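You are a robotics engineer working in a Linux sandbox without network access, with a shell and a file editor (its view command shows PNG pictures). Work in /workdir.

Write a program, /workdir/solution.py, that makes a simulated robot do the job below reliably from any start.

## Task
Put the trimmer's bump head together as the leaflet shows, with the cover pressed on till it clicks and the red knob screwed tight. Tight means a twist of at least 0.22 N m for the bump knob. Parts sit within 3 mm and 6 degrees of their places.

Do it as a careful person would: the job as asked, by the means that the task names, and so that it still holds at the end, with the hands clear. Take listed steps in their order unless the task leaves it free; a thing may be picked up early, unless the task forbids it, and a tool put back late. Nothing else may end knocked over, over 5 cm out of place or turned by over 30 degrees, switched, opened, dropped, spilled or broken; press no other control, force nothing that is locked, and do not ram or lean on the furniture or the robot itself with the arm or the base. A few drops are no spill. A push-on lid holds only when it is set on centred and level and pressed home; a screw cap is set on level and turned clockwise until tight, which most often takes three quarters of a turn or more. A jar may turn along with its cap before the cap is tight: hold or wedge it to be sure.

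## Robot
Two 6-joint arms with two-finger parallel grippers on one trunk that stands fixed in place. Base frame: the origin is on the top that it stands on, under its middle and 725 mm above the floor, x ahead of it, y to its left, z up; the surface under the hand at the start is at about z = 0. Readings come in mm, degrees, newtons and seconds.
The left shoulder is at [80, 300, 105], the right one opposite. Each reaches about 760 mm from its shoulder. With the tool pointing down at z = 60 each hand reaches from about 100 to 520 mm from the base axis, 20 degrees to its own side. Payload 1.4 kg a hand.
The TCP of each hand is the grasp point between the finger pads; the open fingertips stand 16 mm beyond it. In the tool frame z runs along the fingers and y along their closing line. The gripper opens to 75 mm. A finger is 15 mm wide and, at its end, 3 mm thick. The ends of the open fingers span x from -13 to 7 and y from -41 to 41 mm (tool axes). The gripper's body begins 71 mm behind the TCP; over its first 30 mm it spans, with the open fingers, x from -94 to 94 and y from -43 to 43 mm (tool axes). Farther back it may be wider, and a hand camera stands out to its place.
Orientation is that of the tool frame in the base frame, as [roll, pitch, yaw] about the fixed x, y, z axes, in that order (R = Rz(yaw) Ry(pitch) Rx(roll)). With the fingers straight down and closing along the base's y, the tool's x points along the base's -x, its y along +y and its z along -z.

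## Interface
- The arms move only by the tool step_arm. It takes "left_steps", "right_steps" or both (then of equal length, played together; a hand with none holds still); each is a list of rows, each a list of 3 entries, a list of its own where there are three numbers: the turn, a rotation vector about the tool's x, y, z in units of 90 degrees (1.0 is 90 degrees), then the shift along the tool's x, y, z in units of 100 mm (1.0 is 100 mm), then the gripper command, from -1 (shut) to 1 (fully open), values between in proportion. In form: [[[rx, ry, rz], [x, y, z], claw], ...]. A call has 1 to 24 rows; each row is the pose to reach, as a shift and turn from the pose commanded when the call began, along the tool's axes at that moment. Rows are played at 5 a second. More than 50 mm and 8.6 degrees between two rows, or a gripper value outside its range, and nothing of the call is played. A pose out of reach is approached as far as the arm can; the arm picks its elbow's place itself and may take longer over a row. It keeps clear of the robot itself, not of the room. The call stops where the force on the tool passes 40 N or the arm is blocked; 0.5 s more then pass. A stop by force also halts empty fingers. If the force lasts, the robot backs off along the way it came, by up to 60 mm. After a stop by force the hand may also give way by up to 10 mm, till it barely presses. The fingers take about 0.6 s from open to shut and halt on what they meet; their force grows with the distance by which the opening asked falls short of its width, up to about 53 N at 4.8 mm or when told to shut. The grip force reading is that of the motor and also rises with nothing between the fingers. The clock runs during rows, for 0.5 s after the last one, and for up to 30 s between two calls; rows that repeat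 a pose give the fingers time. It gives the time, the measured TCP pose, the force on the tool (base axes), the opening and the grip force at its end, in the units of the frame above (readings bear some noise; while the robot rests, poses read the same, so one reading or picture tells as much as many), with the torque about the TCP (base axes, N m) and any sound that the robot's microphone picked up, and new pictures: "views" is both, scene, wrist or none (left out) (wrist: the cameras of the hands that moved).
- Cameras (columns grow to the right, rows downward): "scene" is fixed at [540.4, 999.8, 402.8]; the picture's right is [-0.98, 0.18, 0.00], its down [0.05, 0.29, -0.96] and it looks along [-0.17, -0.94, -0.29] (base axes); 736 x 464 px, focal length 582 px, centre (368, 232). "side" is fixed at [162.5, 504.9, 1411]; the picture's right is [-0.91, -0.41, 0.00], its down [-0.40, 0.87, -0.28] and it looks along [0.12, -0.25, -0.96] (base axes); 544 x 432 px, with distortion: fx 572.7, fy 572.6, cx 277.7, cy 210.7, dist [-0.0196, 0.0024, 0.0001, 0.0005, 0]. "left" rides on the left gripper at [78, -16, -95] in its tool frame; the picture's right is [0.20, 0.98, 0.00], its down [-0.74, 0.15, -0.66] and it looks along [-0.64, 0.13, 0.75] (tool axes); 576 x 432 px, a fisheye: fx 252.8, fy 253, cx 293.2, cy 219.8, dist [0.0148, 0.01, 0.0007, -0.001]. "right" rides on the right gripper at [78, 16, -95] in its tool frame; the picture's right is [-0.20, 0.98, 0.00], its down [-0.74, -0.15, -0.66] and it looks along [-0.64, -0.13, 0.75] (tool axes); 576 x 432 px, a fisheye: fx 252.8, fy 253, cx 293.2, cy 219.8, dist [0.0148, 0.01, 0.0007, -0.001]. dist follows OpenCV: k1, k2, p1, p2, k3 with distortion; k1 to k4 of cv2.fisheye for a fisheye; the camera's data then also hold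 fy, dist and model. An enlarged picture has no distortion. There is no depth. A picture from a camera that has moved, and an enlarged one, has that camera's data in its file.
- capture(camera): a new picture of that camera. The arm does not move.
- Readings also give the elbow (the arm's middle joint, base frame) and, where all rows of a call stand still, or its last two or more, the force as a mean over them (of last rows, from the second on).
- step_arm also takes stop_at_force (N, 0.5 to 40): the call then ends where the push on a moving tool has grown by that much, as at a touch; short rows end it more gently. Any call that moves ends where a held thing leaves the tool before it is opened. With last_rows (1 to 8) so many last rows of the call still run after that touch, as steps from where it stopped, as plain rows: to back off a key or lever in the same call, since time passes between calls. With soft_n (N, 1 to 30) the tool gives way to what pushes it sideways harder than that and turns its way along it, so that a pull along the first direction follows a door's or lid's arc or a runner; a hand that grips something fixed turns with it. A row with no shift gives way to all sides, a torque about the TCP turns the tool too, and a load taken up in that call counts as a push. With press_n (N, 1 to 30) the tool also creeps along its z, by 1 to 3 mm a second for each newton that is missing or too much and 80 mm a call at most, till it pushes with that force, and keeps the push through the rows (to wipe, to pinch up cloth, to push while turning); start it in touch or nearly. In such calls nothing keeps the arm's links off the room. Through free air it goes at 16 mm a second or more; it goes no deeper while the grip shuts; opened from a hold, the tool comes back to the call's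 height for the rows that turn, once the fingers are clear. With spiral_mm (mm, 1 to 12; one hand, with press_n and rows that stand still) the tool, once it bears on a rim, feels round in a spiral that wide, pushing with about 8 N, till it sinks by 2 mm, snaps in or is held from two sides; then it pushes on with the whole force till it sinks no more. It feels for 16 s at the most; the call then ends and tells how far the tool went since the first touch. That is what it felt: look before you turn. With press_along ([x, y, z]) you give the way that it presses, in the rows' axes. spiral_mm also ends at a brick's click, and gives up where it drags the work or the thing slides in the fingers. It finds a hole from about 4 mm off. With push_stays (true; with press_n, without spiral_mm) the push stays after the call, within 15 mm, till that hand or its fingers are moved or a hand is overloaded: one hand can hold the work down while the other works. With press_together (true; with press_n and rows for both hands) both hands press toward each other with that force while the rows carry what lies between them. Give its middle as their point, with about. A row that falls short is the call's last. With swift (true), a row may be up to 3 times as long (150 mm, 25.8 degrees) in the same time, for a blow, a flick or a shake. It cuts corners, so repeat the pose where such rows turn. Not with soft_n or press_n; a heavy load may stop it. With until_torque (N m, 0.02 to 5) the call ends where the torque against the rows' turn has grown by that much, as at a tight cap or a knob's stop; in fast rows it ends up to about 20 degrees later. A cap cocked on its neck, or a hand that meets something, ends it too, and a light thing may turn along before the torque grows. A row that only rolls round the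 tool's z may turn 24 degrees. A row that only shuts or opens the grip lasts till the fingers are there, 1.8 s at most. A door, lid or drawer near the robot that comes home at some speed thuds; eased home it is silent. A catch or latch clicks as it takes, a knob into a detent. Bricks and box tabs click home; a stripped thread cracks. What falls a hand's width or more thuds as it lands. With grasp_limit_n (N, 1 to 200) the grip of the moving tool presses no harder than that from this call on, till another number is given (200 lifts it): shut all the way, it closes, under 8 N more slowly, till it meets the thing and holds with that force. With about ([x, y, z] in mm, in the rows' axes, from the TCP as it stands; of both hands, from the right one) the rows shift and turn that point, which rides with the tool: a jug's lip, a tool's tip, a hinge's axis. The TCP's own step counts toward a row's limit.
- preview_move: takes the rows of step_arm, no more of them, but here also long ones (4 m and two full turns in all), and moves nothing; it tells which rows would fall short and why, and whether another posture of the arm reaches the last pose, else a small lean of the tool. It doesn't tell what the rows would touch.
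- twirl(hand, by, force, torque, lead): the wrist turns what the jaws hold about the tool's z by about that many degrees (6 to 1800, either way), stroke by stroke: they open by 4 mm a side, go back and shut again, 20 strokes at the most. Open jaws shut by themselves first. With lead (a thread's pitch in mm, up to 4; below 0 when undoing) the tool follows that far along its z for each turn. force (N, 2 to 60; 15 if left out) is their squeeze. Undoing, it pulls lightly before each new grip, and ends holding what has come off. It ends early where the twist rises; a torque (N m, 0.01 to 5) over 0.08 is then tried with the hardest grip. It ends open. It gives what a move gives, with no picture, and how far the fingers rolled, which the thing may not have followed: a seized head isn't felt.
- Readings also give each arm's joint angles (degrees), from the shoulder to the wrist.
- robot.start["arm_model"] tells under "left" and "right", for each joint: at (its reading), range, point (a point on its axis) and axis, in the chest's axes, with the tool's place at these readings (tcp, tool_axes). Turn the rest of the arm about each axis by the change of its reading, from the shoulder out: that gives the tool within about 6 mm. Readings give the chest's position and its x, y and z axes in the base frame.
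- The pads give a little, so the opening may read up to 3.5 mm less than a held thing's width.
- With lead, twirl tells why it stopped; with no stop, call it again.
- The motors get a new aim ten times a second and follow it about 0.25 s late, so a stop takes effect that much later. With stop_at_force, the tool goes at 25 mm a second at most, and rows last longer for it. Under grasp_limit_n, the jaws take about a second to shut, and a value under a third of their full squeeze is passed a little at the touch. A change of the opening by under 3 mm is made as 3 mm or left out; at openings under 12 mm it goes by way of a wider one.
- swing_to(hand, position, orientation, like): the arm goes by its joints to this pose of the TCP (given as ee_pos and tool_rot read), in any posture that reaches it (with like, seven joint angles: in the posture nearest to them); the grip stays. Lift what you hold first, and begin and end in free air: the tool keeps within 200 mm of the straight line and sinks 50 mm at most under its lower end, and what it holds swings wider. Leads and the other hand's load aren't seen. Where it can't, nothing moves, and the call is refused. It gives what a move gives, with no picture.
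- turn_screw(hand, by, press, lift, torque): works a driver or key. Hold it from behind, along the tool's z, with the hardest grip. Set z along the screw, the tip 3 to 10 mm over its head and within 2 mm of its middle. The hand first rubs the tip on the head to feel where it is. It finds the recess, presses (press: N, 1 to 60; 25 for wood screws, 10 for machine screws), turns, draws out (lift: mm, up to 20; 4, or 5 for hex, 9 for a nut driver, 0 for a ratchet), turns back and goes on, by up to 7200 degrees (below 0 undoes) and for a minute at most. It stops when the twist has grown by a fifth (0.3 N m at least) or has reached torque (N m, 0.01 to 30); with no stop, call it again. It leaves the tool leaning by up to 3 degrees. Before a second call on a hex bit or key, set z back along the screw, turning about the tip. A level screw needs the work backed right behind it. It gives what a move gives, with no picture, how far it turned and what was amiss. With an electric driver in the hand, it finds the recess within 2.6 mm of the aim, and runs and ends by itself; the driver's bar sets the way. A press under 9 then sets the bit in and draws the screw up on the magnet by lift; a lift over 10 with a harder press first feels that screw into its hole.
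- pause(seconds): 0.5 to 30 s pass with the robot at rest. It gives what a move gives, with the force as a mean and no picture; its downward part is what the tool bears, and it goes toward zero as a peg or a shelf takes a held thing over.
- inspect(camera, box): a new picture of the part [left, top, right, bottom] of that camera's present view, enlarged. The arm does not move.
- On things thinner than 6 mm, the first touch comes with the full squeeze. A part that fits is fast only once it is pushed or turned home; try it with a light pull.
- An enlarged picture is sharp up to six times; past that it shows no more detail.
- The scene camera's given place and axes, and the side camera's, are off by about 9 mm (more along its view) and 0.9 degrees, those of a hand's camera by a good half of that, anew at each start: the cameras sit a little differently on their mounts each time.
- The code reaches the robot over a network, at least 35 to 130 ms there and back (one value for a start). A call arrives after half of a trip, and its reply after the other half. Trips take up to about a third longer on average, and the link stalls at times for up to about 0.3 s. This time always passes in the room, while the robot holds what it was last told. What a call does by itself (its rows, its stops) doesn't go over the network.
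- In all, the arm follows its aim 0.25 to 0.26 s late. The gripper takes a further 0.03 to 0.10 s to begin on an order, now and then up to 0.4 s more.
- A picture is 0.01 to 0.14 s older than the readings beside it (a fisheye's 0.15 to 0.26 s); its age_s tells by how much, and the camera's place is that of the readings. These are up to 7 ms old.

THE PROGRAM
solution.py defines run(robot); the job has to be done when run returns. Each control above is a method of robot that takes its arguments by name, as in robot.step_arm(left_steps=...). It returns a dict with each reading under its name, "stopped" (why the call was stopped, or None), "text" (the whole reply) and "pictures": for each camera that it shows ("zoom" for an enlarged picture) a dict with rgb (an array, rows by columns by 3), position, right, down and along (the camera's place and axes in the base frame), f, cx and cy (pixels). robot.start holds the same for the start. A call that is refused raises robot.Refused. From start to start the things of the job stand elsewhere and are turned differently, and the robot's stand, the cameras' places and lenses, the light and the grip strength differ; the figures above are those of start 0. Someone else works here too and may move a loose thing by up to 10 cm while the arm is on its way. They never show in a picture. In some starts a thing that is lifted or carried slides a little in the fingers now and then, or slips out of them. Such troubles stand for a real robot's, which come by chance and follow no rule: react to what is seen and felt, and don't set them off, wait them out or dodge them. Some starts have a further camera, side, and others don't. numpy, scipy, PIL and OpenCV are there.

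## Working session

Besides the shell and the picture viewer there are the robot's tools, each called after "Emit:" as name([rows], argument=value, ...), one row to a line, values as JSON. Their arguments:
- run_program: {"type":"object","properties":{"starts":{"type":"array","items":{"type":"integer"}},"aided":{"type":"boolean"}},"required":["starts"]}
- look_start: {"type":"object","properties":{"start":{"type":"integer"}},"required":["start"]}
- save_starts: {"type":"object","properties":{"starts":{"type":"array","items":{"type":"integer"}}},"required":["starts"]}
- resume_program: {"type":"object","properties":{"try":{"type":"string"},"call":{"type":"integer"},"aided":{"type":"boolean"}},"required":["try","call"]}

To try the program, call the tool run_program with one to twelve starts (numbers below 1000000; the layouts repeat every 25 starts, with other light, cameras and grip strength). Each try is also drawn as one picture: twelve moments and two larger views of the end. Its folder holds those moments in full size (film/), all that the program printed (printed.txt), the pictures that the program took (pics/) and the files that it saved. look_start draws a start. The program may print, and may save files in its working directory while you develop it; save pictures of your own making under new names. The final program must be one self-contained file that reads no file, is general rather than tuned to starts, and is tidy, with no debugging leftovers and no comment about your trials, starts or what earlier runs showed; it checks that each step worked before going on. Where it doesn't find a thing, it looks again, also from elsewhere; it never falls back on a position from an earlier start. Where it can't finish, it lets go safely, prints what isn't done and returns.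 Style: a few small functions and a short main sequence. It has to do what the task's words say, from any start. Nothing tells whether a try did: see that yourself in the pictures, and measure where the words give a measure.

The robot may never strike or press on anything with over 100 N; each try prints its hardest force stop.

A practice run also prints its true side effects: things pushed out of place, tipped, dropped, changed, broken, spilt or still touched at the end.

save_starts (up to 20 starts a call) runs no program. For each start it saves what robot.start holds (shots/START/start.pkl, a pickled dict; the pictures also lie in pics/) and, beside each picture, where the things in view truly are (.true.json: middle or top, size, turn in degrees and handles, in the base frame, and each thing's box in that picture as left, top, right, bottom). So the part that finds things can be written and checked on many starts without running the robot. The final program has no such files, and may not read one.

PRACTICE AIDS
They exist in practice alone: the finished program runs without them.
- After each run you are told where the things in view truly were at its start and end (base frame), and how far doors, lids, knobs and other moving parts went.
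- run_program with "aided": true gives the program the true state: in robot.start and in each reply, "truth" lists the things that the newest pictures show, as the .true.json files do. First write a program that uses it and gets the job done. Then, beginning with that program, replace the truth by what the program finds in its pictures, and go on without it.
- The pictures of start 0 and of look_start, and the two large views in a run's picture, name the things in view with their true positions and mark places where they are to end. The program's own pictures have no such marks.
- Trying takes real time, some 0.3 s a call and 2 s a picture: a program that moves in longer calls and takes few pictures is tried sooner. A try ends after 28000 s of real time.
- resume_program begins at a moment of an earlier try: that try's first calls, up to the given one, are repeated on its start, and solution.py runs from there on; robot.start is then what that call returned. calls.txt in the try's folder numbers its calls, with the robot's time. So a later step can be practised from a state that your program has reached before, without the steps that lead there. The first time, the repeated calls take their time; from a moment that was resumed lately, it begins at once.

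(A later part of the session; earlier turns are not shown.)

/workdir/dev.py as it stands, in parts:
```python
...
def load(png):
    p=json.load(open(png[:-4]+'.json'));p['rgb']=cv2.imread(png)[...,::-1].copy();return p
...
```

```bash
cd /workdir && cat src/c_vision.py src/d_arm.py
```

```text
# ------------------------------------------------------------------ fitting shapes to pictures

RAY_STEPS = np.r_[0.05, np.arange(0.6, 12, 0.8), np.arange(12, 130, 2.0)]
DIRECTIONS = np.float32([(np.cos(angle), np.sin(angle)) for angle in np.arange(12) * np.pi / 12])


class Picture:
    def __init__(self, data, pose=None):
        self.rgb, self.size = data["rgb"], np.array(data["rgb"].shape[1::-1])
        self.focal = np.array([data["f"], data.get("fy", data["f"])])
        self.centre = np.array([data["cx"], data["cy"]]) - 0.5
        self.bend = [*data["dist"][::-1], 1] if data.get("model") == "fisheye" else None
        axes = Rotation.from_matrix(np.array([data["right"], data["down"], data["along"]]).T).as_matrix()
        self.pose = frame(data["position"], axes) if pose is None else pose
        self.cache = {}

    def project(self, points):
        c = (np.asarray(points, float) - self.pose[:3, 3]) @ self.pose[:3, :3]
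        r = np.hypot(c[..., 0], c[..., 1]) + 1e-9
        if self.bend:
            angle = np.arctan2(r, c[..., 2])
            bent = angle * np.polyval(self.bend, np.minimum(angle, 1.5) ** 2)
        else:
            bent = r / np.maximum(c[..., 2], 1e-3)
        return c[..., :2] * (bent / r)[..., None] * self.focal + self.centre

    def covers(self, pixels, margin=3):
        inside = np.all((pixels >= margin) & (pixels < self.size - 1 - margin), axis=-1)
        return inside & (np.linalg.norm(pixels - self.centre, axis=-1) < 1.1 * self.focal[0] - margin)

    def scale(self, point):
        """Pixels per mm at this point."""
        pixels = self.project(point + np.vstack([np.zeros(3), self.pose[:3, :2].T]))
        return np.sqrt(np.prod(np.linalg.norm(pixels[1:] - pixels[0], axis=1)))

    def slopes(self, blur):
        """The colour gradient, relative to the brightness nearby."""
        blur = round(max(blur, 0.7) * 4) / 4
        if blur not in self.cache:
            smooth = cv2.GaussianBlur(np.log(self.rgb.astype(np.float32) + 25), (0, 0), blur)
            self.cache[blur] = [cv2.Sobel(smooth, cv2.CV_32F, *d, scale=blur / 8) for d in ((1, 0), (0, 1))]
        return self.cache[blur]


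def sample(image, pixels):
    pixels = np.asarray(pixels, np.float32)
    return cv2.remap(image, pixels[..., 0], pixels[..., 1], cv2.INTER_LINEAR, borderMode=cv2.BORDER_REPLICATE)


def hidden(points, eye, solids, steps=RAY_STEPS):
    """Which points lie behind one of the solids, each a (shape, pose)."""
    towards = eye - points
    rays = points[:, None] + steps[:, None] * (towards / np.linalg.norm(towards, axis=1)[:, None])[:, None]
    result = np.zeros(len(points), bool)
    for shape, pose in solids:
        result |= (shape.distance(carry(inv(pose), rays)) < 0).any(axis=1)
    return result


def visible_edges(picture, shape, pose, others):
    eye = picture.pose[:3, 3]
    edges = shape.outline(carry(inv(pose), eye))
    edges = edges[picture.covers(picture.project(carry(pose, edges[:, :3])))]
    return edges[~hidden(carry(pose, edges[:, :3]), eye, others)]


def drawn(picture, edges, pose):
    """Pixels and unit normals of edge samples."""
    pixels = picture.project(carry(pose, edges[:, :3]))
    along = picture.project(carry(pose, edges[:, :3] + 0.1 * edges[:, 3:])) - pixels
    along /= np.linalg.norm(along, axis=1)[:, None] + 1e-9
    return pixels, along[:, ::-1] * (1, -1)


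def direction_index(normals):
    return np.round(np.arctan2(normals[..., 1], normals[..., 0]) * 12 / np.pi).astype(int) % 12


def edge_strength(gx, gy, normals):
    """0 to 1: how clearly an edge with this normal runs through a place."""
    across = np.linalg.norm(gx * normals[..., :1] + gy * normals[..., 1:], axis=-1)
    along = np.linalg.norm(gy * normals[..., :1] - gx * normals[..., 1:], axis=-1)
    net = np.maximum(across - 1.5 * along, 0)
    return net / (net + 0.05)


def nearest_edges(picture, pixels, normals, reach):
    """For each sample the offset along its normal to the likeliest edge, and that edge's strength."""
    steps = np.linspace(-2 * reach, 2 * reach, 2 * int(min(4 * reach, 20)) + 1)
    path = pixels[:, None] + steps[:, None] * normals[:, None]
    tangent = normals[:, None, ::-1] * (1, -1)
    gx, gy = (sum(sample(g, path + k * tangent) for k in (-1.5, 0, 1.5)) / 3 for g in picture.slopes(min(reach / 3, 2.5)))
    strength = edge_strength(gx, gy, normals[:, None])
    left, mid, right = strength[:, :-2], strength[:, 1:-1], strength[:, 2:]
    merit = mid * ((mid >= left) & (mid > right)) * np.exp(-0.5 * (steps[1:-1] / reach) ** 2)
    pick = np.arange(len(pixels)), merit.argmax(axis=1)
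    fraction = 0.5 * (right - left)[pick] / np.maximum((2 * mid - left - right)[pick], 1e-9)
    offsets = steps[1:-1][pick[1]] + np.clip(fraction, -0.5, 0.5) * (steps[1] - steps[0])
    return offsets, mid[pick] * (merit[pick] > 0)


@dataclass
class Fit:
    score: float
    pose: np.ndarray
    information: np.ndarray


def refine(picture, shape, pose, spread, others, reach=2.0, prior=None):
    """Pulls the shape's edges onto the picture's from up to reach mm. spread: how far the prior pose is trusted."""
    prior = pose if prior is None else prior
    stiffness = np.diag(1 / np.square(spread))
    scale = picture.scale(carry(pose, shape.middle))
    for pixel_reach in np.geomspace(max(reach * scale, 1), max(0.25 * scale, 1), 5):
        edges = visible_edges(picture, shape, pose, [(shape, pose), *others] if others is not None else [])
        if len(edges) < 15:
            return Fit(0.0, pose, np.zeros((6, 6)))
        for _ in range(3):
            pixels, normals = drawn(picture, edges, pose)
            offsets, strength = nearest_edges(picture, pixels, normals, pixel_reach)
            rates = np.array([((picture.project(carry(nudged(pose, d), edges[:, :3])) - pixels) * normals).sum(1) * 1e3
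                              for d in np.eye(6) * 1e-3]).T
            step, noise = np.zeros(6), max(pixel_reach, 0.3 * scale)
            for _ in range(4):
                agreement = strength / (1 + ((offsets - rates @ step) / (0.7 * pixel_reach)) ** 2) ** 2
                information = rates.T @ (rates * agreement[:, None]) / noise ** 2
                pull = rates.T @ (agreement * offsets) / noise ** 2 + stiffness @ gap(pose, prior)
                step = np.linalg.solve(information + stiffness, pull)
            pose = nudged(pose, step)
    return Fit(agreement.mean(), pose, information)


def slid(picture, shape, pose, shift):
    """The pose moved in its level so that its image moves by shift."""
    point = carry(pose, shape.middle)
    goal, move = picture.project(point) + shift, np.zeros(6)
    for _ in range(4):
        here, *beside = picture.project(point + move[:3] + [(0, 0, 0), (1, 0, 0), (0, 1, 0)])
        move[:2] += np.linalg.lstsq((beside - here).T, goal - here, rcond=None)[0]
    return nudged(pose, move)


def search(picture, shape, poses, span, others, grain):
    """Slides the outline of each pose over the picture by up to span mm; the poses found, best first."""
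    scale = picture.scale(carry(poses[0], shape.middle))
    stride = max(1, round(grain * scale))
    gx, gy = (g[::stride, ::stride] for g in picture.slopes(0.6 * stride))
    pad = int(span * scale / stride) + 1
    layers = [np.pad(cv2.GaussianBlur(edge_strength(gx, gy, normal), (0, 0), 0.7), pad) for normal in DIRECTIONS]
    found = []
    for pose in poses:
        edges = visible_edges(picture, shape, pose, [(shape, pose), *others] if others is not None else [])
        pixels, normals = drawn(picture, edges, pose)
        cells = (pixels / stride + 0.5).astype(int).clip(0, np.array(gx.shape[1::-1]) - 1)
        total = np.zeros((2 * pad + 1, 2 * pad + 1), np.float32)
        for (u, v), index in zip(cells, direction_index(normals)):
            total += layers[index][v:v + 2 * pad + 1, u:u + 2 * pad + 1]
        shift = (np.array(np.unravel_index(total.argmax(), total.shape)[::-1]) - pad) * stride
        found.append((total.max() / max(len(edges), 30), slid(picture, shape, pose, shift)))
    return [pose for _, pose in sorted(found, key=lambda entry: -entry[0])]


def locate(picture, shape, guess, span, spread, others, yaws=(0,), heights=(0,), grain=0.8):
    """The best fit of the shape within span mm of the guess."""
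    poses = [nudged(guess, np.array([0, 0, z, 0, 0, yaw])) for z in heights for yaw in yaws]
    fits = [refine(picture, shape, pose, spread, others, 2.5 * grain)
            for pose in search(picture, shape, poses, span, others, grain)[:3]]
    return max(fits, key=lambda fit: fit.score)


def sweep(picture, edges, places, slack=1):
    """How well the edges fit the picture, give or take slack pixels, at each place (x, y, yaw) on the table."""
    gx, gy = picture.slopes(0.7)
    window = np.ones((2 * slack + 1,) * 2)
    layers = np.array([cv2.GaussianBlur(cv2.dilate(edge_strength(gx, gy, normal), window), (0, 0), 0.8) for normal in DIRECTIONS])
    layers -= cv2.GaussianBlur(layers.mean(axis=0), (0, 0), 2 + slack)
    scores = []
    for batch in np.array_split(places, len(places) // 3000 + 1):
        axes = Rotation.from_euler("z", -batch[:, 2:]).as_matrix()
        points = edges[:, :3] @ axes + (batch * (1, 1, 0))[:, None]
        pixels = picture.project(points)
        along = picture.project(points + edges[:, 3:] @ axes) - pixels
        u, v = (pixels + 0.5).astype(int).clip(0, picture.size - 1).transpose(2, 0, 1)
        scores.append((layers[direction_index(along[..., ::-1] * (1, -1)), v, u] * picture.covers(pixels)).mean(axis=1))
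    return np.concatenate(scores)


def peaks(places, scores, apart, count):
    """The indices of the best places that lie this far apart."""
    found, scores = [], scores.copy()
    for _ in range(count):
        found.append(scores.argmax())
        scores[np.linalg.norm(places[:, :2] - places[found[-1], :2], axis=1) < apart] = -np.inf
    return found


# ------------------------------------------------------------------ one arm

JOINTS = [0, 1, 3, 4, 5, 6]


class Arm:
    """An arm's kinematics, calibration, moves and camera. Joint angles are as the motors read them."""

    def __init__(self, robot, side):
        self.robot, self.side = robot, side
        self.inward = -1 if side == "left" else 1
        model, chest = robot.start["arm_model"][side], np.array(robot.start["chest position"])
        self.zero = np.radians(model["at"])[JOINTS]
        self.low, self.high = np.radians(np.array(model["range"])[JOINTS] + (1.5, -1.5)).T
        self.low[2], self.low[4], self.high[4] = np.radians([20, 35, 145])  # elbow bent, wrist untwisted
        self.points = np.array(model["point"])[JOINTS] + chest
        self.axes = np.array(model["axis"])[JOINTS]
        self.axes /= np.linalg.norm(self.axes, axis=1)[:, None]
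        self.base = self.points[0] * (1, 1, 0)
        self.tool = frame(model["tcp"] + chest, Rotation.from_matrix(np.array(model["tool_axes"]).T).as_matrix())
        self.error = np.zeros(9)  # six joint offsets and the camera's turn about the TCP
        self.opening = 75.0
        self.load = None  # the part in the fingers
        self.note(robot.start)
        self.aim = self.joints.copy()
        self.lens = robot.start["pictures"][side]
        self.mount = inv(self.hand()) @ Picture(self.lens).pose

    def chain(self, angles):
        """The tool's pose and each joint's place and direction at these true angles."""
        pose, places, axes = np.eye(4), [], []
        for point, axis, angle in zip(self.points, self.axes, angles - self.zero):
            places.append(pose[:3, :3] @ point + pose[:3, 3])
            axes.append(pose[:3, :3] @ axis)
            swing = turn(axis * angle)
            pose = pose @ frame(point - swing @ point, swing)
        return pose @ self.tool, np.array(places), np.array(axes)

    def hand(self, joints=None):
        return self.chain((self.joints if joints is None else joints) + self.error[:6])[0]

    def camera(self, joints, error):
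        return self.chain(joints + error[:6])[0] @ frame(axes=turn(error[6:])) @ self.mount

    def solve(self, goal, angles, low=-np.inf, high=np.inf):
        """The true angles within the limits that come nearest to the goal, its place before its direction."""
        weights = np.array([1, 1, 1, 25, 25, 25])
        for _ in range(25):
            pose, places, axes = self.chain(angles)
            miss = gap(pose, goal) * weights
            rates = np.c_[np.cross(axes, pose[:3, 3] - places), axes].T * weights[:, None]
            step = np.linalg.solve(rates.T @ rates + np.eye(6), rates.T @ miss)
            rates *= ~((angles >= high) & (step > 0) | (angles <= low) & (step < 0))
            step = np.linalg.solve(rates.T @ rates + np.eye(6), rates.T @ miss)
            angles = np.clip(angles + step / max(1, 2.5 * abs(step).max()), low, high)
            if abs(step).max() < 2e-4:
                break
        return angles

    def nearest(self, goal, seed=None):
        """The joint angles that bring the hand nearest to this pose."""
        if seed is None:
            offset = goal[:3, 3] - self.base
            bearing = np.arctan2(offset[1], offset[0])
            seed = np.clip([-bearing, 0.4, 1.35, 1.1, np.pi / 2, wrap(bearing - yaw_of(goal))], self.low, self.high)
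        error = self.error[:6]
        return self.solve(goal, seed + error, self.low + error, self.high + error) - error

    def reach(self, goal, seed=None):
        """The joint angles for this pose, or None where it is out of reach."""
        joints = self.nearest(goal, seed)
        miss = abs(gap(self.hand(joints), goal))
        return joints if miss[:3].max() < 0.5 and miss[3:].max() < 0.004 else None

    def polar(self, bearing, radius, z, tilt, roll=0):
        """Joint angles for a pose given round the arm's base, in degrees toward the other arm."""
        bearing, tilt, roll = np.radians([bearing * self.inward, tilt, roll * self.inward])
        return self.nearest(pointing(self.base + (radius * np.cos(bearing), radius * np.sin(bearing), z), bearing, tilt, roll))

    def balls(self, joints, opening, load=None):
        """Balls that fill the hand, its load and the forearm, in the base frame."""
        hand, places, _ = self.chain(joints + self.error[:6])
        balls = hand_balls(opening) if load is None else np.vstack([hand_balls(opening), load])
        forearm = np.vstack([np.linspace(places[2], places[3], 6), places[4]])
        return np.vstack([np.c_[carry(hand, balls[:, :3]), balls[:, 3]], np.c_[forearm, np.full(7, 42)]])

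    def note(self, reply):
        self.reply, self.width = reply, reply[self.side + "_width"]
        axes = Rotation.from_euler("xyz", reply[self.side + "_tool_rot"], degrees=True).as_matrix()
        self.joints = self.solve(frame(reply[self.side + "_ee_pos"], axes), np.radians(reply[self.side + "_joint angles"])[JOINTS])

    def play(self, path, **options):
        """Commands these joint angles, one to a row; False where the robot stopped short."""
        for first in range(0, len(path), 24):
            back = inv(self.chain(self.aim)[0])
            moves = [back @ self.chain(joints)[0] for joints in path[first:first + 24]]
            rows = [[list(rotvec(move) / (np.pi / 2)), list(move[:3, 3] / 100), self.opening / 37.5 - 1] for move in moves]
            self.note(self.robot.step_arm(**{self.side + "_steps": rows}, **options))
            self.aim = path[first:first + 24][-1]
            if self.reply["stopped"] or any("out of reach" in key for key in self.reply):
                self.aim = self.joints.copy()
                return False
        return True

    def stages(self, start, goal, pace):
        """Joint angles from start to goal that are at most pace mm apart at the hand."""
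        trace = [self.hand(joints) for joints in np.linspace(start, goal, 7)]
        steps = np.array([gap(a, b) for a, b in zip(trace, trace[1:])])
        longest = max(np.linalg.norm(steps[:, :3], axis=1).max() / pace, np.linalg.norm(steps[:, 3:], axis=1).max() / 0.12)
        return list(np.linspace(start, goal, int(6 * longest) + 2)[1:])

    def straight(self, start, delta, pace):
        """Joint angles that nudge the hand from start along a straight line."""
        count = int(max(np.linalg.norm(delta[:3]) / pace, np.linalg.norm(delta[3:]) / 0.1)) + 1
        path, origin = [start], self.hand(start)
        for k in range(count):
            path.append(self.nearest(nudged(origin, delta * (k + 1) / count), path[-1]))
        return path[1:]

    def shift(self, delta, pace=8.0, **options):
        path = self.straight(self.aim, np.r_[delta, np.zeros(6 - len(delta))], pace)
        return self.play(path + path[-1:], **options)

    def glide(self, goal, pace=8.0, **options):
        """Moves straight from where the hand is read to be, which takes up the joints' lag."""
        return self.shift(gap(self.hand(), goal), pace, **options)

    def grip(self, opening, **options):
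        self.opening = float(np.clip(opening, 0, 75))
        self.play([self.aim] * 3, **options)

    def view(self, data=None):
        """The picture as taken from where the camera now is."""
        picture = Picture(data or self.lens, self.camera(self.joints, self.error))
        picture.joints, picture.hand = self.joints.copy(), (finger_shape(self.width + (2.5 if self.load else 0)), self.hand())
        return picture

    def picture(self):
        return self.view(self.robot.capture(camera=self.side)["pictures"][self.side])

    def sees(self, point, margin=12):
        view = self.view()
        return view.covers(view.project(point), margin)

    def close_up(self, point, radius):
        view = self.view()
        half = min(radius * view.scale(point), 200)
        middle = np.clip(view.project(point), 10, view.size - 10)
        box = np.r_[np.maximum(middle - half, 0), np.minimum(middle + half, view.size)]
        return self.view(self.robot.inspect(camera=self.side, box=[int(v) for v in box])["pictures"]["zoom"])

    def find_fingers(self):
        """Corrects the camera's place on the hand by where it sees the open fingers; the fit's score."""
        picture = self.close_up(carry(self.hand(), (0, 0, -5)), 60)
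        picture.pose = self.mount
        fit = locate(picture, finger_shape(self.width), np.eye(4), 18, [8, 8, 8, 0.004, 0.004, 0.004], None,
                     heights=range(-18, 19, 3))
        if fit.score > 0.3:
            self.mount = inv(fit.pose) @ self.mount
        return fit.score
```

```bash
cd /workdir && cat src/e_scene.py src/f_plan.py src/g_hand.py
```

```text
# ------------------------------------------------------------------ the scene: obstacles, routes and calibration

HOME = (0, 190, 220, 20)
LOOKOUTS = [(10, 200, 220, 20), (55, 220, 230, 20), (35, 230, 270, 30, 100)]
ERROR_SPREAD = np.array([0.04] * 6 + [0.008] * 3)
TRAVEL_HEIGHT = 205


class Scene:
    """What is known of the table, and how the arms get about above it."""

    def __init__(self, robot):
        self.robot = robot
        self.arms = [Arm(robot, side) for side in ("left", "right")]
        self.housing = self.leaflet = None
        self.parts, self.sightings = [], []

    def solids(self, *without):
        fixed = [(MAST, np.eye(4)), (HOUSING, self.housing), (LEAFLET, self.leaflet)]
        loose = [(part.kind.shape, part.pose) for part in self.parts if part not in without]
        return [(shape, pose) for shape, pose in fixed + loose if pose is not None]

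    def clearance(self, arm, balls, *without):
        """How far the balls keep from all known things and the other arm."""
        other = self.arms[arm is self.arms[0]]
        theirs = other.balls(other.joints, other.opening)[::3]
        between = np.linalg.norm(balls[:, None, :3] - theirs[:, :3], axis=2) - theirs[:, 3] - 25
        room = [shape.distance(carry(inv(pose), balls[:, :3])) for shape, pose in self.solids(*without)]
        return (union(between.min(axis=1), *room) - balls[:, 3]).min()

    def routes(self, arm, start, goal):
        """Ways from start to goal as lists of joint angles, the shortest first."""
        def lifted(joints, height):
            hand = arm.hand(joints)
            return arm.nearest(raised(hand, max(height - hand[2, 3], 0)), joints)

        def drawn_in(joints):
            return np.r_[joints[0], arm.polar(0, 170, 230, 20)[1:]]

        if np.linalg.norm(gap(arm.hand(start), arm.hand(goal))[:2]) < 120:
            yield [start, goal]
        for height in (TRAVEL_HEIGHT, TRAVEL_HEIGHT + 50):
            first, last = lifted(start, height), lifted(goal, height)
            yield [start, first, last, goal]
            yield [start, first, drawn_in(first), drawn_in(last), last, goal]

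    def travel(self, arm, goal):
        """Takes the arm to these joint angles by a route that keeps off everything."""
        load = arm.load.balls() if arm.load else None
        best, best_margin = None, -np.inf
        for corners in self.routes(arm, arm.aim, goal):
            path = [joints for a, b in zip(corners, corners[1:]) for joints in arm.stages(a, b, 30)]
            balls = [arm.balls(joints, max(arm.opening, arm.width), load) for joints in [arm.aim, *path]]
            room = np.array([min(self.clearance(arm, b), (b[:, 2] - b[:, 3]).min()) for b in balls])
            margin = (room - min(20, room[0] - 3, room[-1] - 3)).min()
            if margin > best_margin:
                best, best_margin = path, margin
            if margin >= 0:
                break
        if best_margin < -10 or not arm.play(best + best[-1:]):
            raise Failed("the arm's way is blocked")

    def calibrate(self):
        """Solves for the housing's pose and the arms' errors from all sightings of the housing."""
        def misfit(x):
            errors = x[3:].reshape(2, 9)
            misses = [weight @ gap(upright(x[0], x[1], 0, x[2]), arm.camera(joints, errors[self.arms.index(arm)]) @ seen)
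                      for arm, joints, seen, weight in self.sightings]
            return np.concatenate([*misses, (errors / ERROR_SPREAD).ravel()])

        start = np.r_[self.housing[:2, 3], yaw_of(self.housing), self.arms[0].error, self.arms[1].error]
        x = least_squares(misfit, start, loss="soft_l1", x_scale=[1, 1] + [0.005] * 19, ftol=1e-4).x
        self.housing = upright(x[0], x[1], 0, x[2])
        self.arms[0].error, self.arms[1].error = x[3:].reshape(2, 9)

    def add_sighting(self, arm, picture, fit):
        lever = np.eye(6)
        lever[:3, 3:] = np.cross(fit.pose[:3, 3] - arm.hand()[:3, 3], np.eye(3))
        noise = np.linalg.inv(fit.information + 1e-6 * np.eye(6)) + lever @ np.diag([1, 1, 1, 0.004, 0.004, 0.004]) ** 2 @ lever.T
        self.sightings.append((arm, picture.joints, inv(picture.pose) @ fit.pose, np.linalg.cholesky(np.linalg.inv(noise)).T))
        self.housing = fit.pose if self.housing is None else self.housing
        self.calibrate()

    def sight_housing(self, arm, guess=None):
        """Takes a close-up of the housing for the calibration; False if it isn't there."""
        pose = self.housing if guess is None else guess
        if not arm.sees(carry(pose, (0, 0, 60)), 25):
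            return False
        rough = sum(sighting[0] is arm for sighting in self.sightings) < 2
        picture = arm.close_up(carry(pose, (0, 0, 50)), 130 if rough and guess is None else 100)
        fit = locate(picture, HOUSING, pose, 70 if rough else 25, [30, 30, 30, 0.1, 0.1, 0.1], [picture.hand],
                     (-0.07, 0, 0.07) if rough else (0,), range(-30, 31, 15) if rough else (-8, 0, 8), 1.5)
        if fit.score > (0.33 if guess is None else 0.38):
            self.add_sighting(arm, picture, fit)
            return True
        return False

    def find_housing(self, arm, picture):
        places = np.mgrid[120:520:4, -400:400:4, 0:1].reshape(3, -1).T
        scores = sweep(picture, np.vstack([ring(42.9, 82, 32), ring(39, 82, 24)]), places)
        fits = [locate(picture, HOUSING, upright(*places[i]), 15, [30, 30, 20, 0.06, 0.06, 0.1], [picture.hand],
                       np.arange(18) * np.pi / 18, (-20, 0, 20), 1.5) for i in peaks(places, scores, 50, 4)]
        fits.sort(key=lambda fit: -fit.score)
        return any(self.sight_housing(arm, fit.pose) for fit in fits[:2] if fit.score > 0.27)

    def find_leaflet(self, pictures):
        offsets = np.mgrid[-440:440:14, -440:440:14, -0.7:0.71:0.1].reshape(3, -1).T
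        places = offsets + np.c_[np.tile(self.housing[:2, 3], (len(offsets), 1)), np.arctan2(-offsets[:, 0], offsets[:, 1])]
        places = places[(abs(np.hypot(offsets[:, 0], offsets[:, 1]) - 330) < 110) & (places[:, 0] > 150)]
        scores = np.array([sweep(picture, LEAFLET.edges[::2], places, 3) for picture in pictures])
        best = scores.sum(axis=0).argmax()
        guess = upright(*places[best, :2], 0, places[best, 2])
        self.leaflet = locate(pictures[scores[:, best].argmax()], LEAFLET, guess, 20, [20, 20, 2, 0.005, 0.005, 0.1], None,
                              (-0.05, 0, 0.05), grain=2.5).pose

    def wake(self, arm):
        """Draws the arm back from where it starts and lets its camera find the fingers."""
        offset = arm.hand()[:3, 3] - arm.base
        bearing = np.degrees(np.arctan2(offset[1], offset[0])) * arm.inward
        for place in ((bearing, np.hypot(*offset[:2]) - 10, max(offset[2], 160), 10), (bearing, *HOME[1:]), HOME):
            arm.play(arm.stages(arm.aim, arm.polar(*place), 30))
        for place in LOOKOUTS:
            if arm.find_fingers() > 0.3:
                return
            self.travel(arm, arm.polar(*place))
        raise Failed("a hand's camera doesn't find the fingers")

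    def survey(self):
        """Looks over the table with both hands, finds the housing and the leaflet and calibrates the arms on the housing."""
        views = []
        for arm in self.arms * 2:
            if sum(sighting[0] is arm for sighting in self.sightings) >= 2:
                continue
            arm.opening = 0.0
            for place in LOOKOUTS:
                self.travel(arm, arm.polar(*place))
                views.append((arm, arm.picture()))
                if self.housing is None:
                    self.find_housing(arm, views[-1][1])
                else:
                    self.sight_housing(arm)
            if self.housing is not None:
                self.circle_housing(arm)
            self.travel(arm, arm.polar(*HOME))
        if self.housing is None:
            raise Failed("the housing wasn't found")
        for arm, picture in views:
            picture.pose = arm.camera(picture.joints, arm.error)
        self.find_leaflet([picture for _, picture in views[-6:]])
        return views

    def circle_housing(self, arm):
        offset = self.housing[:3, 3] - arm.base
        bearing, distance = np.degrees(np.arctan2(offset[1], offset[0])) * arm.inward, np.hypot(*offset[:2])
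        arm.opening = 75.0
        for nearer, z, tilt, roll in ((130, 170, 0, 0), (40, 175, 15, 60), (40, 175, 15, -60)):
            self.travel(arm, arm.polar(bearing, np.clip(distance - nearer, 130, 330), z, tilt, roll))
            self.sight_housing(arm)
# ------------------------------------------------------------------ choosing how to take and set down a part

TILTS = np.radians([6, 12, 0, 18, 24, 30, 36, 44])
FINGER_ROOM = 9.0


@dataclass
class Grasp:
    tool: np.ndarray  # the tool's pose in the part's frame
    width: float
    rise: float  # how far the hand must rise for the fingertips to clear the part
    short: float  # how far above its seat the part must be let go


def grasps(kind, tilts=TILTS):
    """All ways to hold a part, the handiest first."""
    for tilt in tilts:
        for heading, width, tip, short in kind.grips:
            tool = pointing((0, 0, 0), heading, tilt)
            place = -carry(tool, (0 if kind is KNOB else 1.5, 0, 14))
            place[2] = tip - carry(tool, (7, 0, 16))[2]
            yield Grasp(frame(place) @ tool, width, kind.height - tip, short)


def turned_alike(pose, kind):
    return [pose @ upright(0, 0, 0, 2 * np.pi * k / kind.symmetry) for k in range(kind.symmetry)]


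def stance(scene, arm, part, pose, grasp, rise, opening, off_axis=1.9):
    """Of the turns of pose that look alike, the one at which the hand best works from rise mm above; None if none does."""
    offset = pose[:3, 3] - arm.base
    bearing = np.arctan2(offset[1], offset[0])
    best, best_room = None, 0.0
    for option in sorted(turned_alike(pose, part.kind), key=lambda p: abs(wrap(yaw_of(p @ grasp.tool) - bearing))):
        tool = option @ grasp.tool
        if abs(wrap(yaw_of(tool) - bearing)) > off_axis:
            break
        high = arm.reach(raised(tool, rise))
        low = None if high is None else arm.reach(raised(tool, -5), high)
        if low is None:
            continue
        balls = np.vstack([arm.balls(arm.nearest(raised(tool, up), low), opening) for up in (0, rise / 2)])
        if (balls[:, 2] - balls[:, 3]).min() < 1:
            continue
        room = scene.clearance(arm, balls, part)
        if room > best_room:
            best, best_room = option, room
        if room > 8:
            break
    return best
# ------------------------------------------------------------------ taking and setting parts

def inspect_part(scene, arm, part, span):
    """Finds a part that stands on the table within span mm of its last known place."""
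    kind = part.kind
    picture = arm.close_up(carry(part.pose, kind.shape.middle), kind.radius + span + 8)
    guess = upright(*part.pose[:2, 3], part.pose[2, 3], yaw_of(part.pose))
    fit = locate(picture, kind.shape, guess, span, [10, 10, 2.5, 0.008, 0.008, 0.1], [picture.hand, *scene.solids(part)],
                 (0,) if kind.symmetry == ROUND else (-0.08, 0, 0.08), (-3, 0, 3), 0.5)
    if fit.score < 0.25:
        raise Failed(f"the {kind.name} isn't where it was")
    part.pose = upright(*fit.pose[:3, 3], yaw_of(fit.pose))


def inspect_held(arm, picture, others=()):
    """Finds how the part lies in the fingers."""
    part, hand = arm.load, arm.hand()
    fit = locate(picture, part.kind.shape, hand @ part.held, 7, [3, 3, 3, 0.02, 0.02, 0.03], [picture.hand, *others], grain=0.5)
    if fit.score < 0.2:
        raise Failed(f"the {part.kind.name} has slipped")
    part.held = inv(hand) @ fit.pose
    return fit.pose


def pick(scene, arm, part, grasp):
    arm.opening = min(grasp.width + 2 * FINGER_ROOM, 75)
    scene.travel(arm, arm.nearest(raised(part.pose @ grasp.tool, grasp.rise + 35)))
    for span, height in ((25, grasp.rise + 6), (8, 0), (5, 0)):
        inspect_part(scene, arm, part, span)
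        arm.glide(raised(part.pose @ grasp.tool, height))
    arm.grip(0)
    if abs(arm.width - grasp.width + 1.5) > 4:
        raise Failed(f"the fingers missed the {part.kind.name}")
    arm.load, part.held, part.pose = part, inv(grasp.tool), None
    arm.shift((0, 0, 25))
    inspect_held(arm, arm.close_up(carry(arm.hand() @ part.held, part.kind.shape.middle), part.kind.radius + 16))


@dataclass
class Sight:
    """What one close-up shows: the housing, and in its frame the held part, the hand and the camera."""
    housing: np.ndarray
    part: np.ndarray
    hand: np.ndarray
    eye: np.ndarray

    def nudge(self, start, goal):
        """The hand's nudge in the base frame that takes a pose riding with it from start to goal."""
        return gap(self.housing @ self.hand, self.housing @ goal @ inv(start) @ self.hand)


def inspect_both(scene, arm):
    part = arm.load
    picture = arm.close_up((carry(arm.hand(), part.held[:3, 3]) + carry(scene.housing, (0, 0, 70))) / 2, 70 if part.kind is EYELET else 90)
    pose = inspect_held(arm, picture, scene.solids())
    others = [picture.hand, (part.kind.shape, pose), *scene.solids()]
    shape, others = (CLOSED, others[:2]) if part.kind is KNOB else (HOUSING, others)
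    fit = locate(picture, shape, scene.housing, 10, [4, 4, 3, 0.005, 0.005, 0.01], others, grain=0.6)
    if fit.score < 0.2:
        raise Failed("the housing isn't seen")
    back = inv(fit.pose)
    return Sight(fit.pose, back @ pose, back @ arm.hand(), carry(back, picture.pose[:3, 3]))


def hover(scene, arm, target):
    """Carries the held part to this pose in the housing's frame and trims its place by what the camera sees."""
    scene.travel(arm, arm.nearest(scene.housing @ raised(target, 10) @ inv(arm.load.held)))
    for _ in range(2):
        sight = inspect_both(scene, arm)
        if arm.load.kind.symmetry == ROUND:
            target = upright(*target[:3, 3], yaw_of(sight.part))
        arm.shift(sight.nudge(sight.part, target))
    return sight


def peck(arm, delta, height):
    """Nudges the hand by way of a point height mm above its goal. It always comes in from one side, so the joints' play repeats."""
    start = arm.hand(arm.aim)
    goal = nudged(start, delta)
    side = np.cross((0, 0, 1), goal[:3, 3] - arm.base)
    poses = [raised(start, z) for z in np.linspace(0, goal[2, 3] + height - start[2, 3], 4)[1:]]
    poses += [frame(side * mm / np.linalg.norm(side)) @ raised(goal, height) for mm in (5, 6, 2, 0)]
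    poses += [raised(goal, z) for z in np.linspace(height, 0, int(height / 2.5) + 2)[1:]]
    arm.play([arm.nearest(pose, arm.aim) for pose in [*poses, goal]])


def rests_at(arm, sight, height):
    """How the part lies in the fingers, given that its foot rests at this height: that tells its distance from the camera."""
    shape = arm.load.kind.shape
    picture = arm.close_up(carry(sight.housing @ sight.part, shape.middle), arm.load.kind.radius + 16)
    ray = carry(sight.part, shape.middle) - sight.eye
    guess = sight.housing @ frame(ray * (height - sight.part[2, 3]) / ray[2]) @ sight.part
    fit = refine(picture, shape, guess, [2, 2, 0.02, 0.01, 0.01, 0.02], [picture.hand, (HOUSING, sight.housing)], 1)
    log("rests", sight.part[:3, 3], (inv(sight.housing) @ guess)[:3, 3], (inv(sight.housing) @ fit.pose)[:3, 3], np.degrees(gap(guess, fit.pose)[3:]), fit.score,
        "free", (inv(sight.housing) @ locate(picture, shape, fit.pose, 1, [5, 5, 5, .01, .01, .02], [picture.hand, (HOUSING, sight.housing)], grain=.4).pose)[:3, 3])
    return inv(arm.hand()) @ fit.pose


def feel_rim(scene, arm, seat, lower):
    """Stands the eyelet on the rim, a little outside its slot."""
    peck(arm, np.r_[scene.housing[:3, :3] @ seat[:3, 3] * (0.1, 0.1, 0) - (0, 0, lower), 0, 0, 0], 14)
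    sight = inspect_both(scene, arm)
    return sight, rests_at(arm, sight, EYELET.entry)


def enter_slot(scene, arm, seat):
    """Tries the eyelet on its slot, each time from where the last try showed it to be, till it sinks in."""
    entry = raised(seat, EYELET.entry - EYELET.seat)
    hover(scene, arm, raised(entry, 6))
    sight, held = feel_rim(scene, arm, seat, 13)
    for attempt in range(24):
        peck(arm, sight.nudge(sight.hand @ held, entry) * (1, 1, 0, 0, 0, 1) * (0.7 if attempt else 1), 12)
        sight = inspect_both(scene, arm)
        felt, seen = (carry(pose, (0, 0, 8)) - sight.eye for pose in (sight.hand @ held, sight.part))
        log("try", carry(inv(entry) @ sight.hand @ held, (0, 0, 0)), np.degrees(gap(entry, sight.part)[3:]), np.linalg.norm(np.cross(felt, seen)) / np.linalg.norm(seen))
        if np.linalg.norm(np.cross(felt, seen)) > 1.2 * np.linalg.norm(seen):
            sight, held = feel_rim(scene, arm, seat, 0)
        elif (sight.hand @ held)[2, 3] < EYELET.entry - 2.5:
            return (sight.hand @ held)[2, 3]
    raise Failed("an eyelet doesn't go into its slot")
```

```bash
cd /workdir && cat dbg.py build.py solution.py; ls runs; cat shots/12/pics/*side*.true.json | head -c 3500; ls shots/12/pics
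```

```text
"""development hooks: overlays and logs"""
import core,cv2,numpy as np,pickle,os,time
from core import *
np.set_printoptions(precision=1,suppress=True,linewidth=170)
N=[0];LOG=[];T0=time.time();VERB=[False]
def show(pic,shape,pose,others=(),scale=1,img=None,col=(0,255,0)):
    im=cv2.resize(np.ascontiguousarray(pic.rgb[...,::-1]),None,fx=scale,fy=scale,interpolation=cv2.INTER_CUBIC) if img is None else img
    e=visible_edges(pic,shape,pose,[(shape,pose),*others] if others is not None else [])
    if len(e):
      px_,n=drawn(pic,e,pose)
      for p,nn in zip(px_,n):
        t=np.array([-nn[1],nn[0]])*1.5;c=(p+.5)*scale-.5
        cv2.line(im,tuple(((c-t)*16).astype(int)),tuple(((c+t)*16).astype(int)),col,1,cv2.LINE_AA,4)
    return im
def name(shape):
    for k,v in vars(core).items():
        if v is shape or getattr(v,'shape',None) is shape: return k.lower()
    return 'fingers'
def log(*a):
    with open('dbg.txt','a') as f: print('[%d]'%N[0],*a,file=f)
def hook():
    os.makedirs('fits',exist_ok=True);core.log=log
    loc=core.locate
    def locate(picture,shape,guess,span,spread,others,*a,**k):
        f=loc(picture,shape,guess,span,spread,others,*a,**k)
        if picture.bend and shape is HOUSING: return f
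        if not hasattr(picture,'ov'): N[0]+=1;picture.n=N[0];picture.ov=None
        if f.score>.2 or picture.ov is None:
            picture.ov=show(picture,shape,f.pose,others,img=picture.ov,col=(0,255,0) if shape in (HOUSING,CLOSED) else (255,0,255))
            cv2.imwrite('fits/%03d.jpg'%picture.n,picture.ov)
        g=gap(guess,f.pose);log('fit',name(shape),'%.2f'%f.score,f.pose[:3,3],'moved',g[:3],np.degrees(g[3:]))
        return f
    core.locate=locate
    play=Arm.play
    def play2(self,path,**o):
        r=play(self,path,**o);R=self.reply;s=self.side
        snd=[(k,v) for k,v in R.items() if 'sound' in k or 'heard' in k or 'out of reach' in k]
        if not r or snd or o or VERB[0]: log('play',s,o,R['stopped'],snd,'at',self.hand()[:3,3],'F',R[s+'_contact_force'],R[s+'_ft_torque'],'w',self.width,'t',R['t'])
        return r
    Arm.play=play2
def truth(r,name=None):
    tr=r.get('truth') or []
    if isinstance(tr,dict): tr=tr['things']
    return [t for t in tr if name is None or name in t['name']]
KINDS={'line eyelet':EYELET,'coil spring':SPRING,'line spool':SPOOL,'spool cover':COVER,'bump knob':KNOB}
class Counter:
    def __init__(s,robot): s.r=robot;s.n=0;s.start=robot.start;s.Refused=robot.Refused
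    def __getattr__(s,k):
        f=getattr(s.r,k)
        def g(**kw): s.n+=1;return f(**kw)
        return g
def save(sc,tag):
    st=dict(housing=sc.housing,leaflet=sc.leaflet,n=sc.robot.n,parts=[(p.kind.name,p.pose,p.held,p.home) for p in sc.parts],
        arms=[{k:(v if k!='load' else (sc.parts.index(v) if v else None)) for k,v in vars(a).items() if k not in('robot','reply')} for a in sc.arms],
        sight=[(sc.arms.index(s[0]),*s[1:]) for s in sc.sightings])
    pickle.dump(st,open(tag+'.pkl','wb'));print('saved',tag,'call',sc.robot.n);log('saved',tag,sc.robot.n)
def restore(robot,path):
    st=pickle.load(open('/workdir/runs/'+path+'.pkl','rb'));sc=Scene.__new__(Scene);sc.robot=robot;robot.n=st['n'];K={k.name:k for k in KINDS.values()}
    sc.housing,sc.leaflet=st['housing'],st['leaflet'];sc.parts=[Part(K[p[0]],*p[1:]) for p in st['parts']];sc.arms=[]
    for d in st['arms']:
        a=Arm.__new__(Arm);vars(a).update(d);a.robot=robot;a.load=None if d['load'] is None else sc.parts[d['load']];a.reply=robot.start;sc.arms.append(a)
    sc.sightings=[(sc.arms[s[0]],*s[1:]) for s in st['sight']]
    return sc
def aided_parts(sc):
    T=truth(sc.robot.start)
    for t in T:
        if t['name'] in KINDS: sc.parts.append(Part(KINDS[t['name']],upright(*t['centre'][:2],0,np.radians(t['yaw']))))
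def tell(sc,name,cam='scene'):
    print('truth',[(t['centre'],t['yaw'],t['tilt']) for t in truth(sc.robot.capture(camera=cam),name)])
def direct(sc,part,seat,tilts=TILTS,grip=None):
    k=part.kind
    for g in grasps(k,tilts):
        if grip is not None and g.width!=grip: continue
        for a in sorted(sc.arms,key=lambda a:np.linalg.norm(a.base-sc.housing[:3,3])):
            s=stance(sc,a,part,sc.housing@raised(seat,g.short),g,k.entry-seat[2,3]+6-g.short,g.width+5)
            if s is None: continue
            p=stance(sc,a,part,part.pose,g,g.rise+8,min(75,g.width+18))
            if p is not None: part.pose=p;log('plan',a.side,g.width,np.degrees(np.arccos(min(1,-g.tool[2,2]))));return a,g,raised(inv(sc.housing)@s,-g.short)
    print('no plan')
def state(sc,a,seat=np.eye(4)):
    s=inspect_both(sc,a);lag=gap(a.hand(),a.hand(a.aim))[:3];log('seen',s.part[:3,3],np.degrees(gap(seat,s.part)[3:]),'lag',lag,'F',a.reply[a.side+'_contact_force'],a.reply[a.side+'_ft_torque']);return s,lag
def extra(a):
    return [(k,v) for k,v in a.reply.items() if k not in a.robot.start and k not in('truth','pictures','text') and 'mean' not in k and 'allow' not in k]
import glob
open('/workdir/core.py','w').write(''.join(open(f).read().rstrip('\n')+'\n\n\n' for f in sorted(glob.glob('/workdir/src/*.py'))).rstrip('\n')+'\n')
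import sys; sys.path.insert(0,'/workdir')
from dbg import *
def spin(a,ang,**o):
    p=a.straight(a.aim,np.r_[0,0,0,0,0,np.radians(ang)],8);return a.play(p+p[-1:]*(2 if abs(ang)<10 else 0),**o)
def rep(sc,a):
    t=truth(a.robot.capture(camera='left'),'knob')[0]
    print('j6 %.1f lag %.1f'%(np.degrees(a.joints[5]),np.degrees(a.aim[5]-a.joints[5])),'Tz',a.reply['left_ft_torque'][2],'F',a.reply['left_contact_force'],t['yaw'],extra(a))
    return t
def run(robot):
    hook();robot=Counter(robot);sc=restore(robot,'030_start12/k11');a=sc.arms[0];part=a.load
    spin(a,-55);rep(sc,a)
    for k in range(24):
        spin(a,-4);rep(sc,a)
        if a.reply.get('heard'): break
003_start0
004_start0
005_start11
006_start0
007_start0
008_start0
008_start10
008_start11
008_start14
008_start16
008_start2
008_start22
008_start5
008_start7
009_start0
009_start3
010_start0
011_start0
012_start12
012_start13
012_start3
013_start12
013_start13
014_start12
015_start12
016_start12
017_start12
018_start12
019_start12
020_start12
021_start12
022_start12
023_start12
024_start12
025_start12
026_start12
027_start12
028_start12
029_start12
030_start12
031_start12
{"time_s": 0.0, "things": [{"name": "line eyelet", "centre": [473.0, 376.0, 8.0], "size": [12.0, 18.0, 16.0], "yaw": 137.0, "tilt": 0, "foot_top_z": [0.0, 16.0], "box": [331, 301, 340, 310]}, {"name": "line eyelet", "centre": [375.0, 104.0, 8.0], "size": [12.0, 18.0, 16.0], "yaw": 163.0, "tilt": 0, "foot_top_z": [0.0, 16.0], "box": [221, 251, 230, 259]}, {"name": "coil spring", "centre": [468.0, 159.0, 12.0], "size": [22.0, 22.0, 24.0], "yaw": -112.0, "tilt": 0, "foot_top_z": [0.0, 24.0], "box": [239, 289, 249, 301]}, {"name": "line spool", "centre": [368.0, 218.0, 24.0], "size": [62.0, 62.0, 47.0], "yaw": 53.0, "tilt": 0, "foot_top_z":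 [0.0, 47.0], "box": [260, 241, 285, 269]}, {"name": "spool cover", "centre": [300.0, -62.0, 11.0], "size": [98.0, 98.0, 22.0], "yaw": -41.0, "tilt": 0, "foot_top_z": [0.0, 23.0], "box": [141, 200, 182, 240]}, {"name": "bump knob", "centre": [188.0, -94.0, 13.0], "size": [42.0, 42.0, 26.0], "yaw": 96.0, "tilt": 0, "foot_top_z": [0.0, 26.0], "box": [146, 167, 164, 185]}, {"name": "flower pot", "centre": [240.0, -410.0, 37.0], "size": [80.0, 80.0, 74.0], "yaw": -135.0, "tilt": 0, "foot_top_z": [0.0, 74.0]}, {"name": "flower pot", "centre": [127.0, -481.0, 60.0], "size": [130.0, 130.0, 120.0], "yaw": -135.0, "tilt": 0, "foot_top_z": [0.0, 120.0], "box": [19, 131, 27, 148]}, {"name": "leaflet", "centre": [516.0, -89.0, 133.0], "size": [420.0, 193.0, 265.0], "yaw": -136.0, "tilt": 0, "foot_top_z": [0.0, 265.0], "box": [23, 216, 224, 408]}]}000_left.json
000_left.png
000_left.true.json
000_right.json
000_right.png
000_right.true.json
000_scene.json
000_scene.png
000_scene.true.json
000_side.json
000_side.png
000_side.true.json
```

View /workdir/start0/pics/000_scene.png

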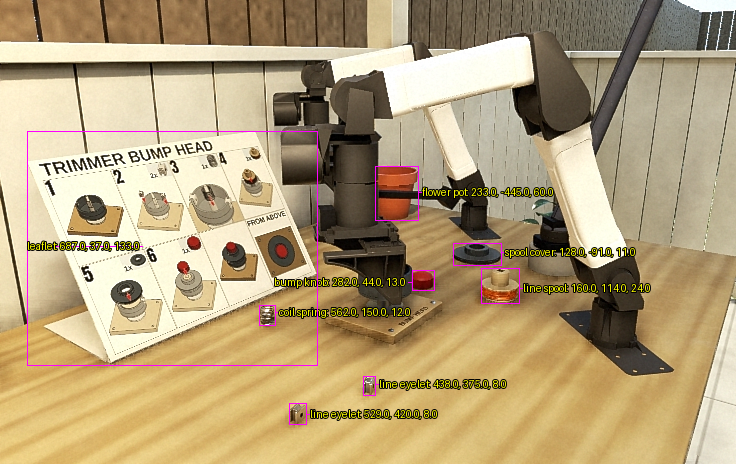

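```bash
cd /workdir && python3 - <<'E'
import json,glob,pickle,numpy as np
H=pickle.load(open('tmp/housings.pkl','rb'))
for s in range(25):
    T={}
    for f in glob.glob(f'shots/{s}/pics/*.true.json'):
        for t in json.load(open(f))['things']: T[(t['name'],tuple(t['centre']))]=t
    print(s,'H',np.round(H[s],1),' | '.join('%s %d,%d y%d'%(k[0].split()[-1][:4],k[1][0],k[1][1],t['yaw']) for k,t in sorted(T.items())))
E
cat runs/031_start12/printed.txt | tail -8; ls runs/031_start12
```

```text
0 H [371.5 171.2   0.8] knob 282,44 y31 | spri 562,150 y115 | pot 233,-445 y-135 | pot 346,-375 y-135 | leaf 687,37 y-137 | eyel 438,375 y-25 | eyel 529,420 y-40 | spoo 160,114 y-54 | cove 128,-91 y-47
1 H [412.9 125.7   0.8] knob 523,80 y-6 | spri 266,83 y-90 | pot 269,-481 y-135 | pot 382,-410 y-135 | leaf 691,-21 y-141 | eyel 302,116 y129 | eyel 523,211 y-84 | spoo 459,382 y-76 | cove 356,-48 y-111
2 H [240.4 280.9   1.6] knob 197,387 y73 | spri 173,494 y-39 | pot 580,-250 y-90 | pot 610,-120 y-90 | eyel 224,460 y-35 | eyel 385,306 y-25 | spoo 180,172 y49 | cove 267,51 y-85 | ball 580,780 y-90
3 H [366.7  78.4   0.8] knob 425,-5 y172 | spri 327,164 y154 | pot 233,-516 y-135 | pot 346,-445 y-135 | leaf 581,-104 y-130 | eyel 365,331 y-159 | eyel 470,57 y125 | spoo 506,161 y148 | cove 188,-42 y-34
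4 H [324.2  58.1   0.8] knob 142,84 y108 | spri 395,144 y-50 | pot 198,-552 y-135 | pot 311,-481 y-135 | leaf 593,-131 y-138 | eyel 209,181 y78 | eyel 363,-116 y130 | spoo 412,-34 y-21 | cove 256,-146 y-16
5 H [417.3 130.6   0.8] knob 431,-43 y-86 | spri 430,39 y-135 | pot 269,-481 y-135 | pot 382,-410 y-135 | leaf 549,-149 y-136 | eyel 329,248 y97 | eyel 541,297 y77 | spoo 249,78 y-45 | cove 236,-88 y50
6 H [348.4  74.3   1.6] knob 411,-223 y138 | spri 334,209 y-107 | pot 680,-450 y-90 | pot 710,-320 y-90 | leaf 547,106 y-98 | eyel 186,151 y-87 | eyel 262,97 y-130 | spoo 193,47 y0 | cove 288,-137 y154 | ball 680,580 y-90
7 H [224.7 271.4   1.6] knob 166,14 y-147 | spri 289,219 y59 | pot 530,-300 y-90 | pot 560,-170 y-90 | leaf 487,302 y-78 | eyel 148,115 y138 | eyel 277,372 y137 | spoo 9,144 y-173 | cove 115,-146 y-150
8 H [415.4 128.5   0.8] knob 274,101 y-25 | spri 438,338 y108 | pot 269,-481 y-135 | pot 382,-410 y-135 | leaf 648,-30 y-137 | eyel 380,235 y172 | eyel 436,-8 y-19 | spoo 251,1 y-115 | cove 222,-157 y140
9 H [317.7  92.    0.8] knob 455,214 y42 | spri 352,264 y-148 | pot 163,-516 y-135 | pot 276,-445 y-135 | leaf 506,-106 y-134 | eyel 247,-16 y84 | eyel 318,-78 y12 | spoo 383,2 y31 | cove 161,-118 y-176
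10 H [ 378.3 -105.4    0. ] knob 166,-113 y97 | spri 500,-149 y70 | leaf 379,-411 y-177 | eyel 446,-209 y-112 | eyel 461,96 y-122 | spoo 400,1 y130 | cove 259,44 y-33
11 H [241.3  83.4   1.6] knob 78,153 y-164 | spri 338,182 y-6 | pot 580,-450 y-90 | pot 610,-320 y-90 | leaf 555,133 y-88 | eyel 382,109 y96 | eyel 425,56 y98 | spoo 135,3 y26 | cove 339,-189 y-63 | ball 580,580 y-90
12 H [281.3 136.3   0.8] knob 188,-94 y96 | spri 468,159 y-112 | pot 127,-481 y-135 | pot 240,-410 y-135 | leaf 516,-89 y-136 | eyel 375,104 y163 | eyel 473,376 y137 | spoo 368,218 y53 | cove 300,-62 y-41
13 H [329.7 -51.5   2.4] knob 307,-252 y23 | spri 233,46 y142 | leaf 524,166 y-58 | eyel 330,72 y88 | eyel 366,86 y128 | spoo 194,-168 y-102 | cove 527,-275 y117 | ball 212,537 y-45
14 H [348.7 168.7   1.6] knob 385,27 y-146 | spri 271,62 y179 | pot 680,-350 y-90 | pot 710,-220 y-90 | leaf 635,287 y-93 | eyel 266,406 y-15 | eyel 412,87 y-114 | spoo 562,1 y-118 | cove 303,-140 y70
15 H [395.6  92.    0.8] knob 507,79 y137 | spri 531,189 y-46 | pot 233,-516 y-135 | pot 346,-445 y-135 | leaf 603,-115 y-131 | eyel 218,199 y67 | eyel 471,179 y169 | spoo 258,132 y137 | cove 211,-85 y119
16 H [323.3 -52.9   2.4] knob 184,49 y-19 | spri 367,34 y132 | leaf 533,173 y-47 | eyel 74,-59 y-125 | eyel 223,179 y106 | spoo 494,-219 y11 | cove 245,-139 y72 | ball 212,537 y-45
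17 H [387.  165.7   0.8] knob 290,16 y81 | spri 596,290 y-109 | pot 233,-445 y-135 | pot 346,-375 y-135 | leaf 503,-131 y-145 | eyel 450,266 y44 | eyel 542,319 y-90 | spoo 299,288 y-1 | cove 225,172 y-15
18 H [ 391.4 -109.8    2.4] knob 596,-229 y168 | spri 421,34 y125 | leaf 567,103 y-52 | eyel 260,176 y-158 | eyel 262,-84 y65 | spoo 322,-277 y-83 | cove 492,-353 y-61 | ball 283,467 y-45
19 H [380.2 157.4   0.8] knob 506,222 y-53 | spri 418,265 y1 | pot 233,-445 y-135 | pot 346,-375 y-135 | leaf 653,12 y-138 | eyel 358,358 y-7 | eyel 537,170 y63 | spoo 158,73 y-92 | cove 230,-192 y148
20 H [359.3 171.    0.8] knob 241,2 y-142 | spri 459,212 y-34 | pot 233,-445 y-135 | pot 346,-375 y-135 | leaf 633,50 y-121 | eyel 322,40 y110 | eyel 467,312 y23 | spoo 308,403 y-18 | cove 389,-158 y-17
21 H [375.6 114.7   0.8] knob 239,106 y-119 | spri 316,142 y55 | pot 233,-516 y-135 | pot 346,-445 y-135 | leaf 683,-27 y-143 | eyel 476,259 y35 | eyel 494,142 y107 | spoo 275,266 y28 | cove 254,-214 y92
22 H [375.2  96.6  -0. ] knob 203,187 y136 | spri 222,-6 y-62 | pot 770,460 y0 | leaf 451,374 y-6 | eyel 18,164 y-15 | eyel 272,89 y-148 | spoo 664,75 y-77 | cove 543,79 y-98
23 H [348.6  77.9   1.6] knob 259,-154 y148 | spri 442,135 y-117 | pot 680,-450 y-90 | pot 710,-320 y-90 | leaf 604,181 y-82 | eyel 171,-22 y100 | eyel 358,-84 y-2 | spoo 238,66 y-46 | cove 489,-250 y-13 | ball 680,580 y-90
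24 H [382.3 195.3   0.8] knob 207,202 y-51 | spri 549,96 y158 | pot 269,-410 y-135 | pot 382,-339 y-135 | leaf 608,-33 y-137 | eyel 454,136 y-124 | eyel 511,252 y104 | spoo 332,295 y-20 | cove 311,7 y-133
j6 -24.2 lag -6.3 Tz 0.92 F [2.0, -1.1, 1.1] 117.0 []
j6 -28.2 lag -5.8 Tz 0.87 F [2.4, -0.5, 0.9] 117.0 []
j6 -32.6 lag -4.9 Tz 0.69 F [1.1, -0.5, 0.1] 116.0 []
j6 -36.8 lag -4.3 Tz 0.66 F [2.3, -1.9, 0.6] 116.0 []
j6 -41.2 lag -3.4 Tz 0.47 F [0.8, -1.9, 1.9] 116.0 []
j6 -44.4 lag -3.8 Tz 0.54 F [1.0, -1.0, 2.7] 116.0 []
j6 -47.2 lag -4.6 Tz 0.61 F [2.2, -0.6, 1.5] 116.0 []
j6 -49.0 lag -6.5 Tz 0.89 F [1.2, -2.0, 2.0] 115.0 []
calls.txt
film
film.png
fits
pics
printed.txt
solution.py
```

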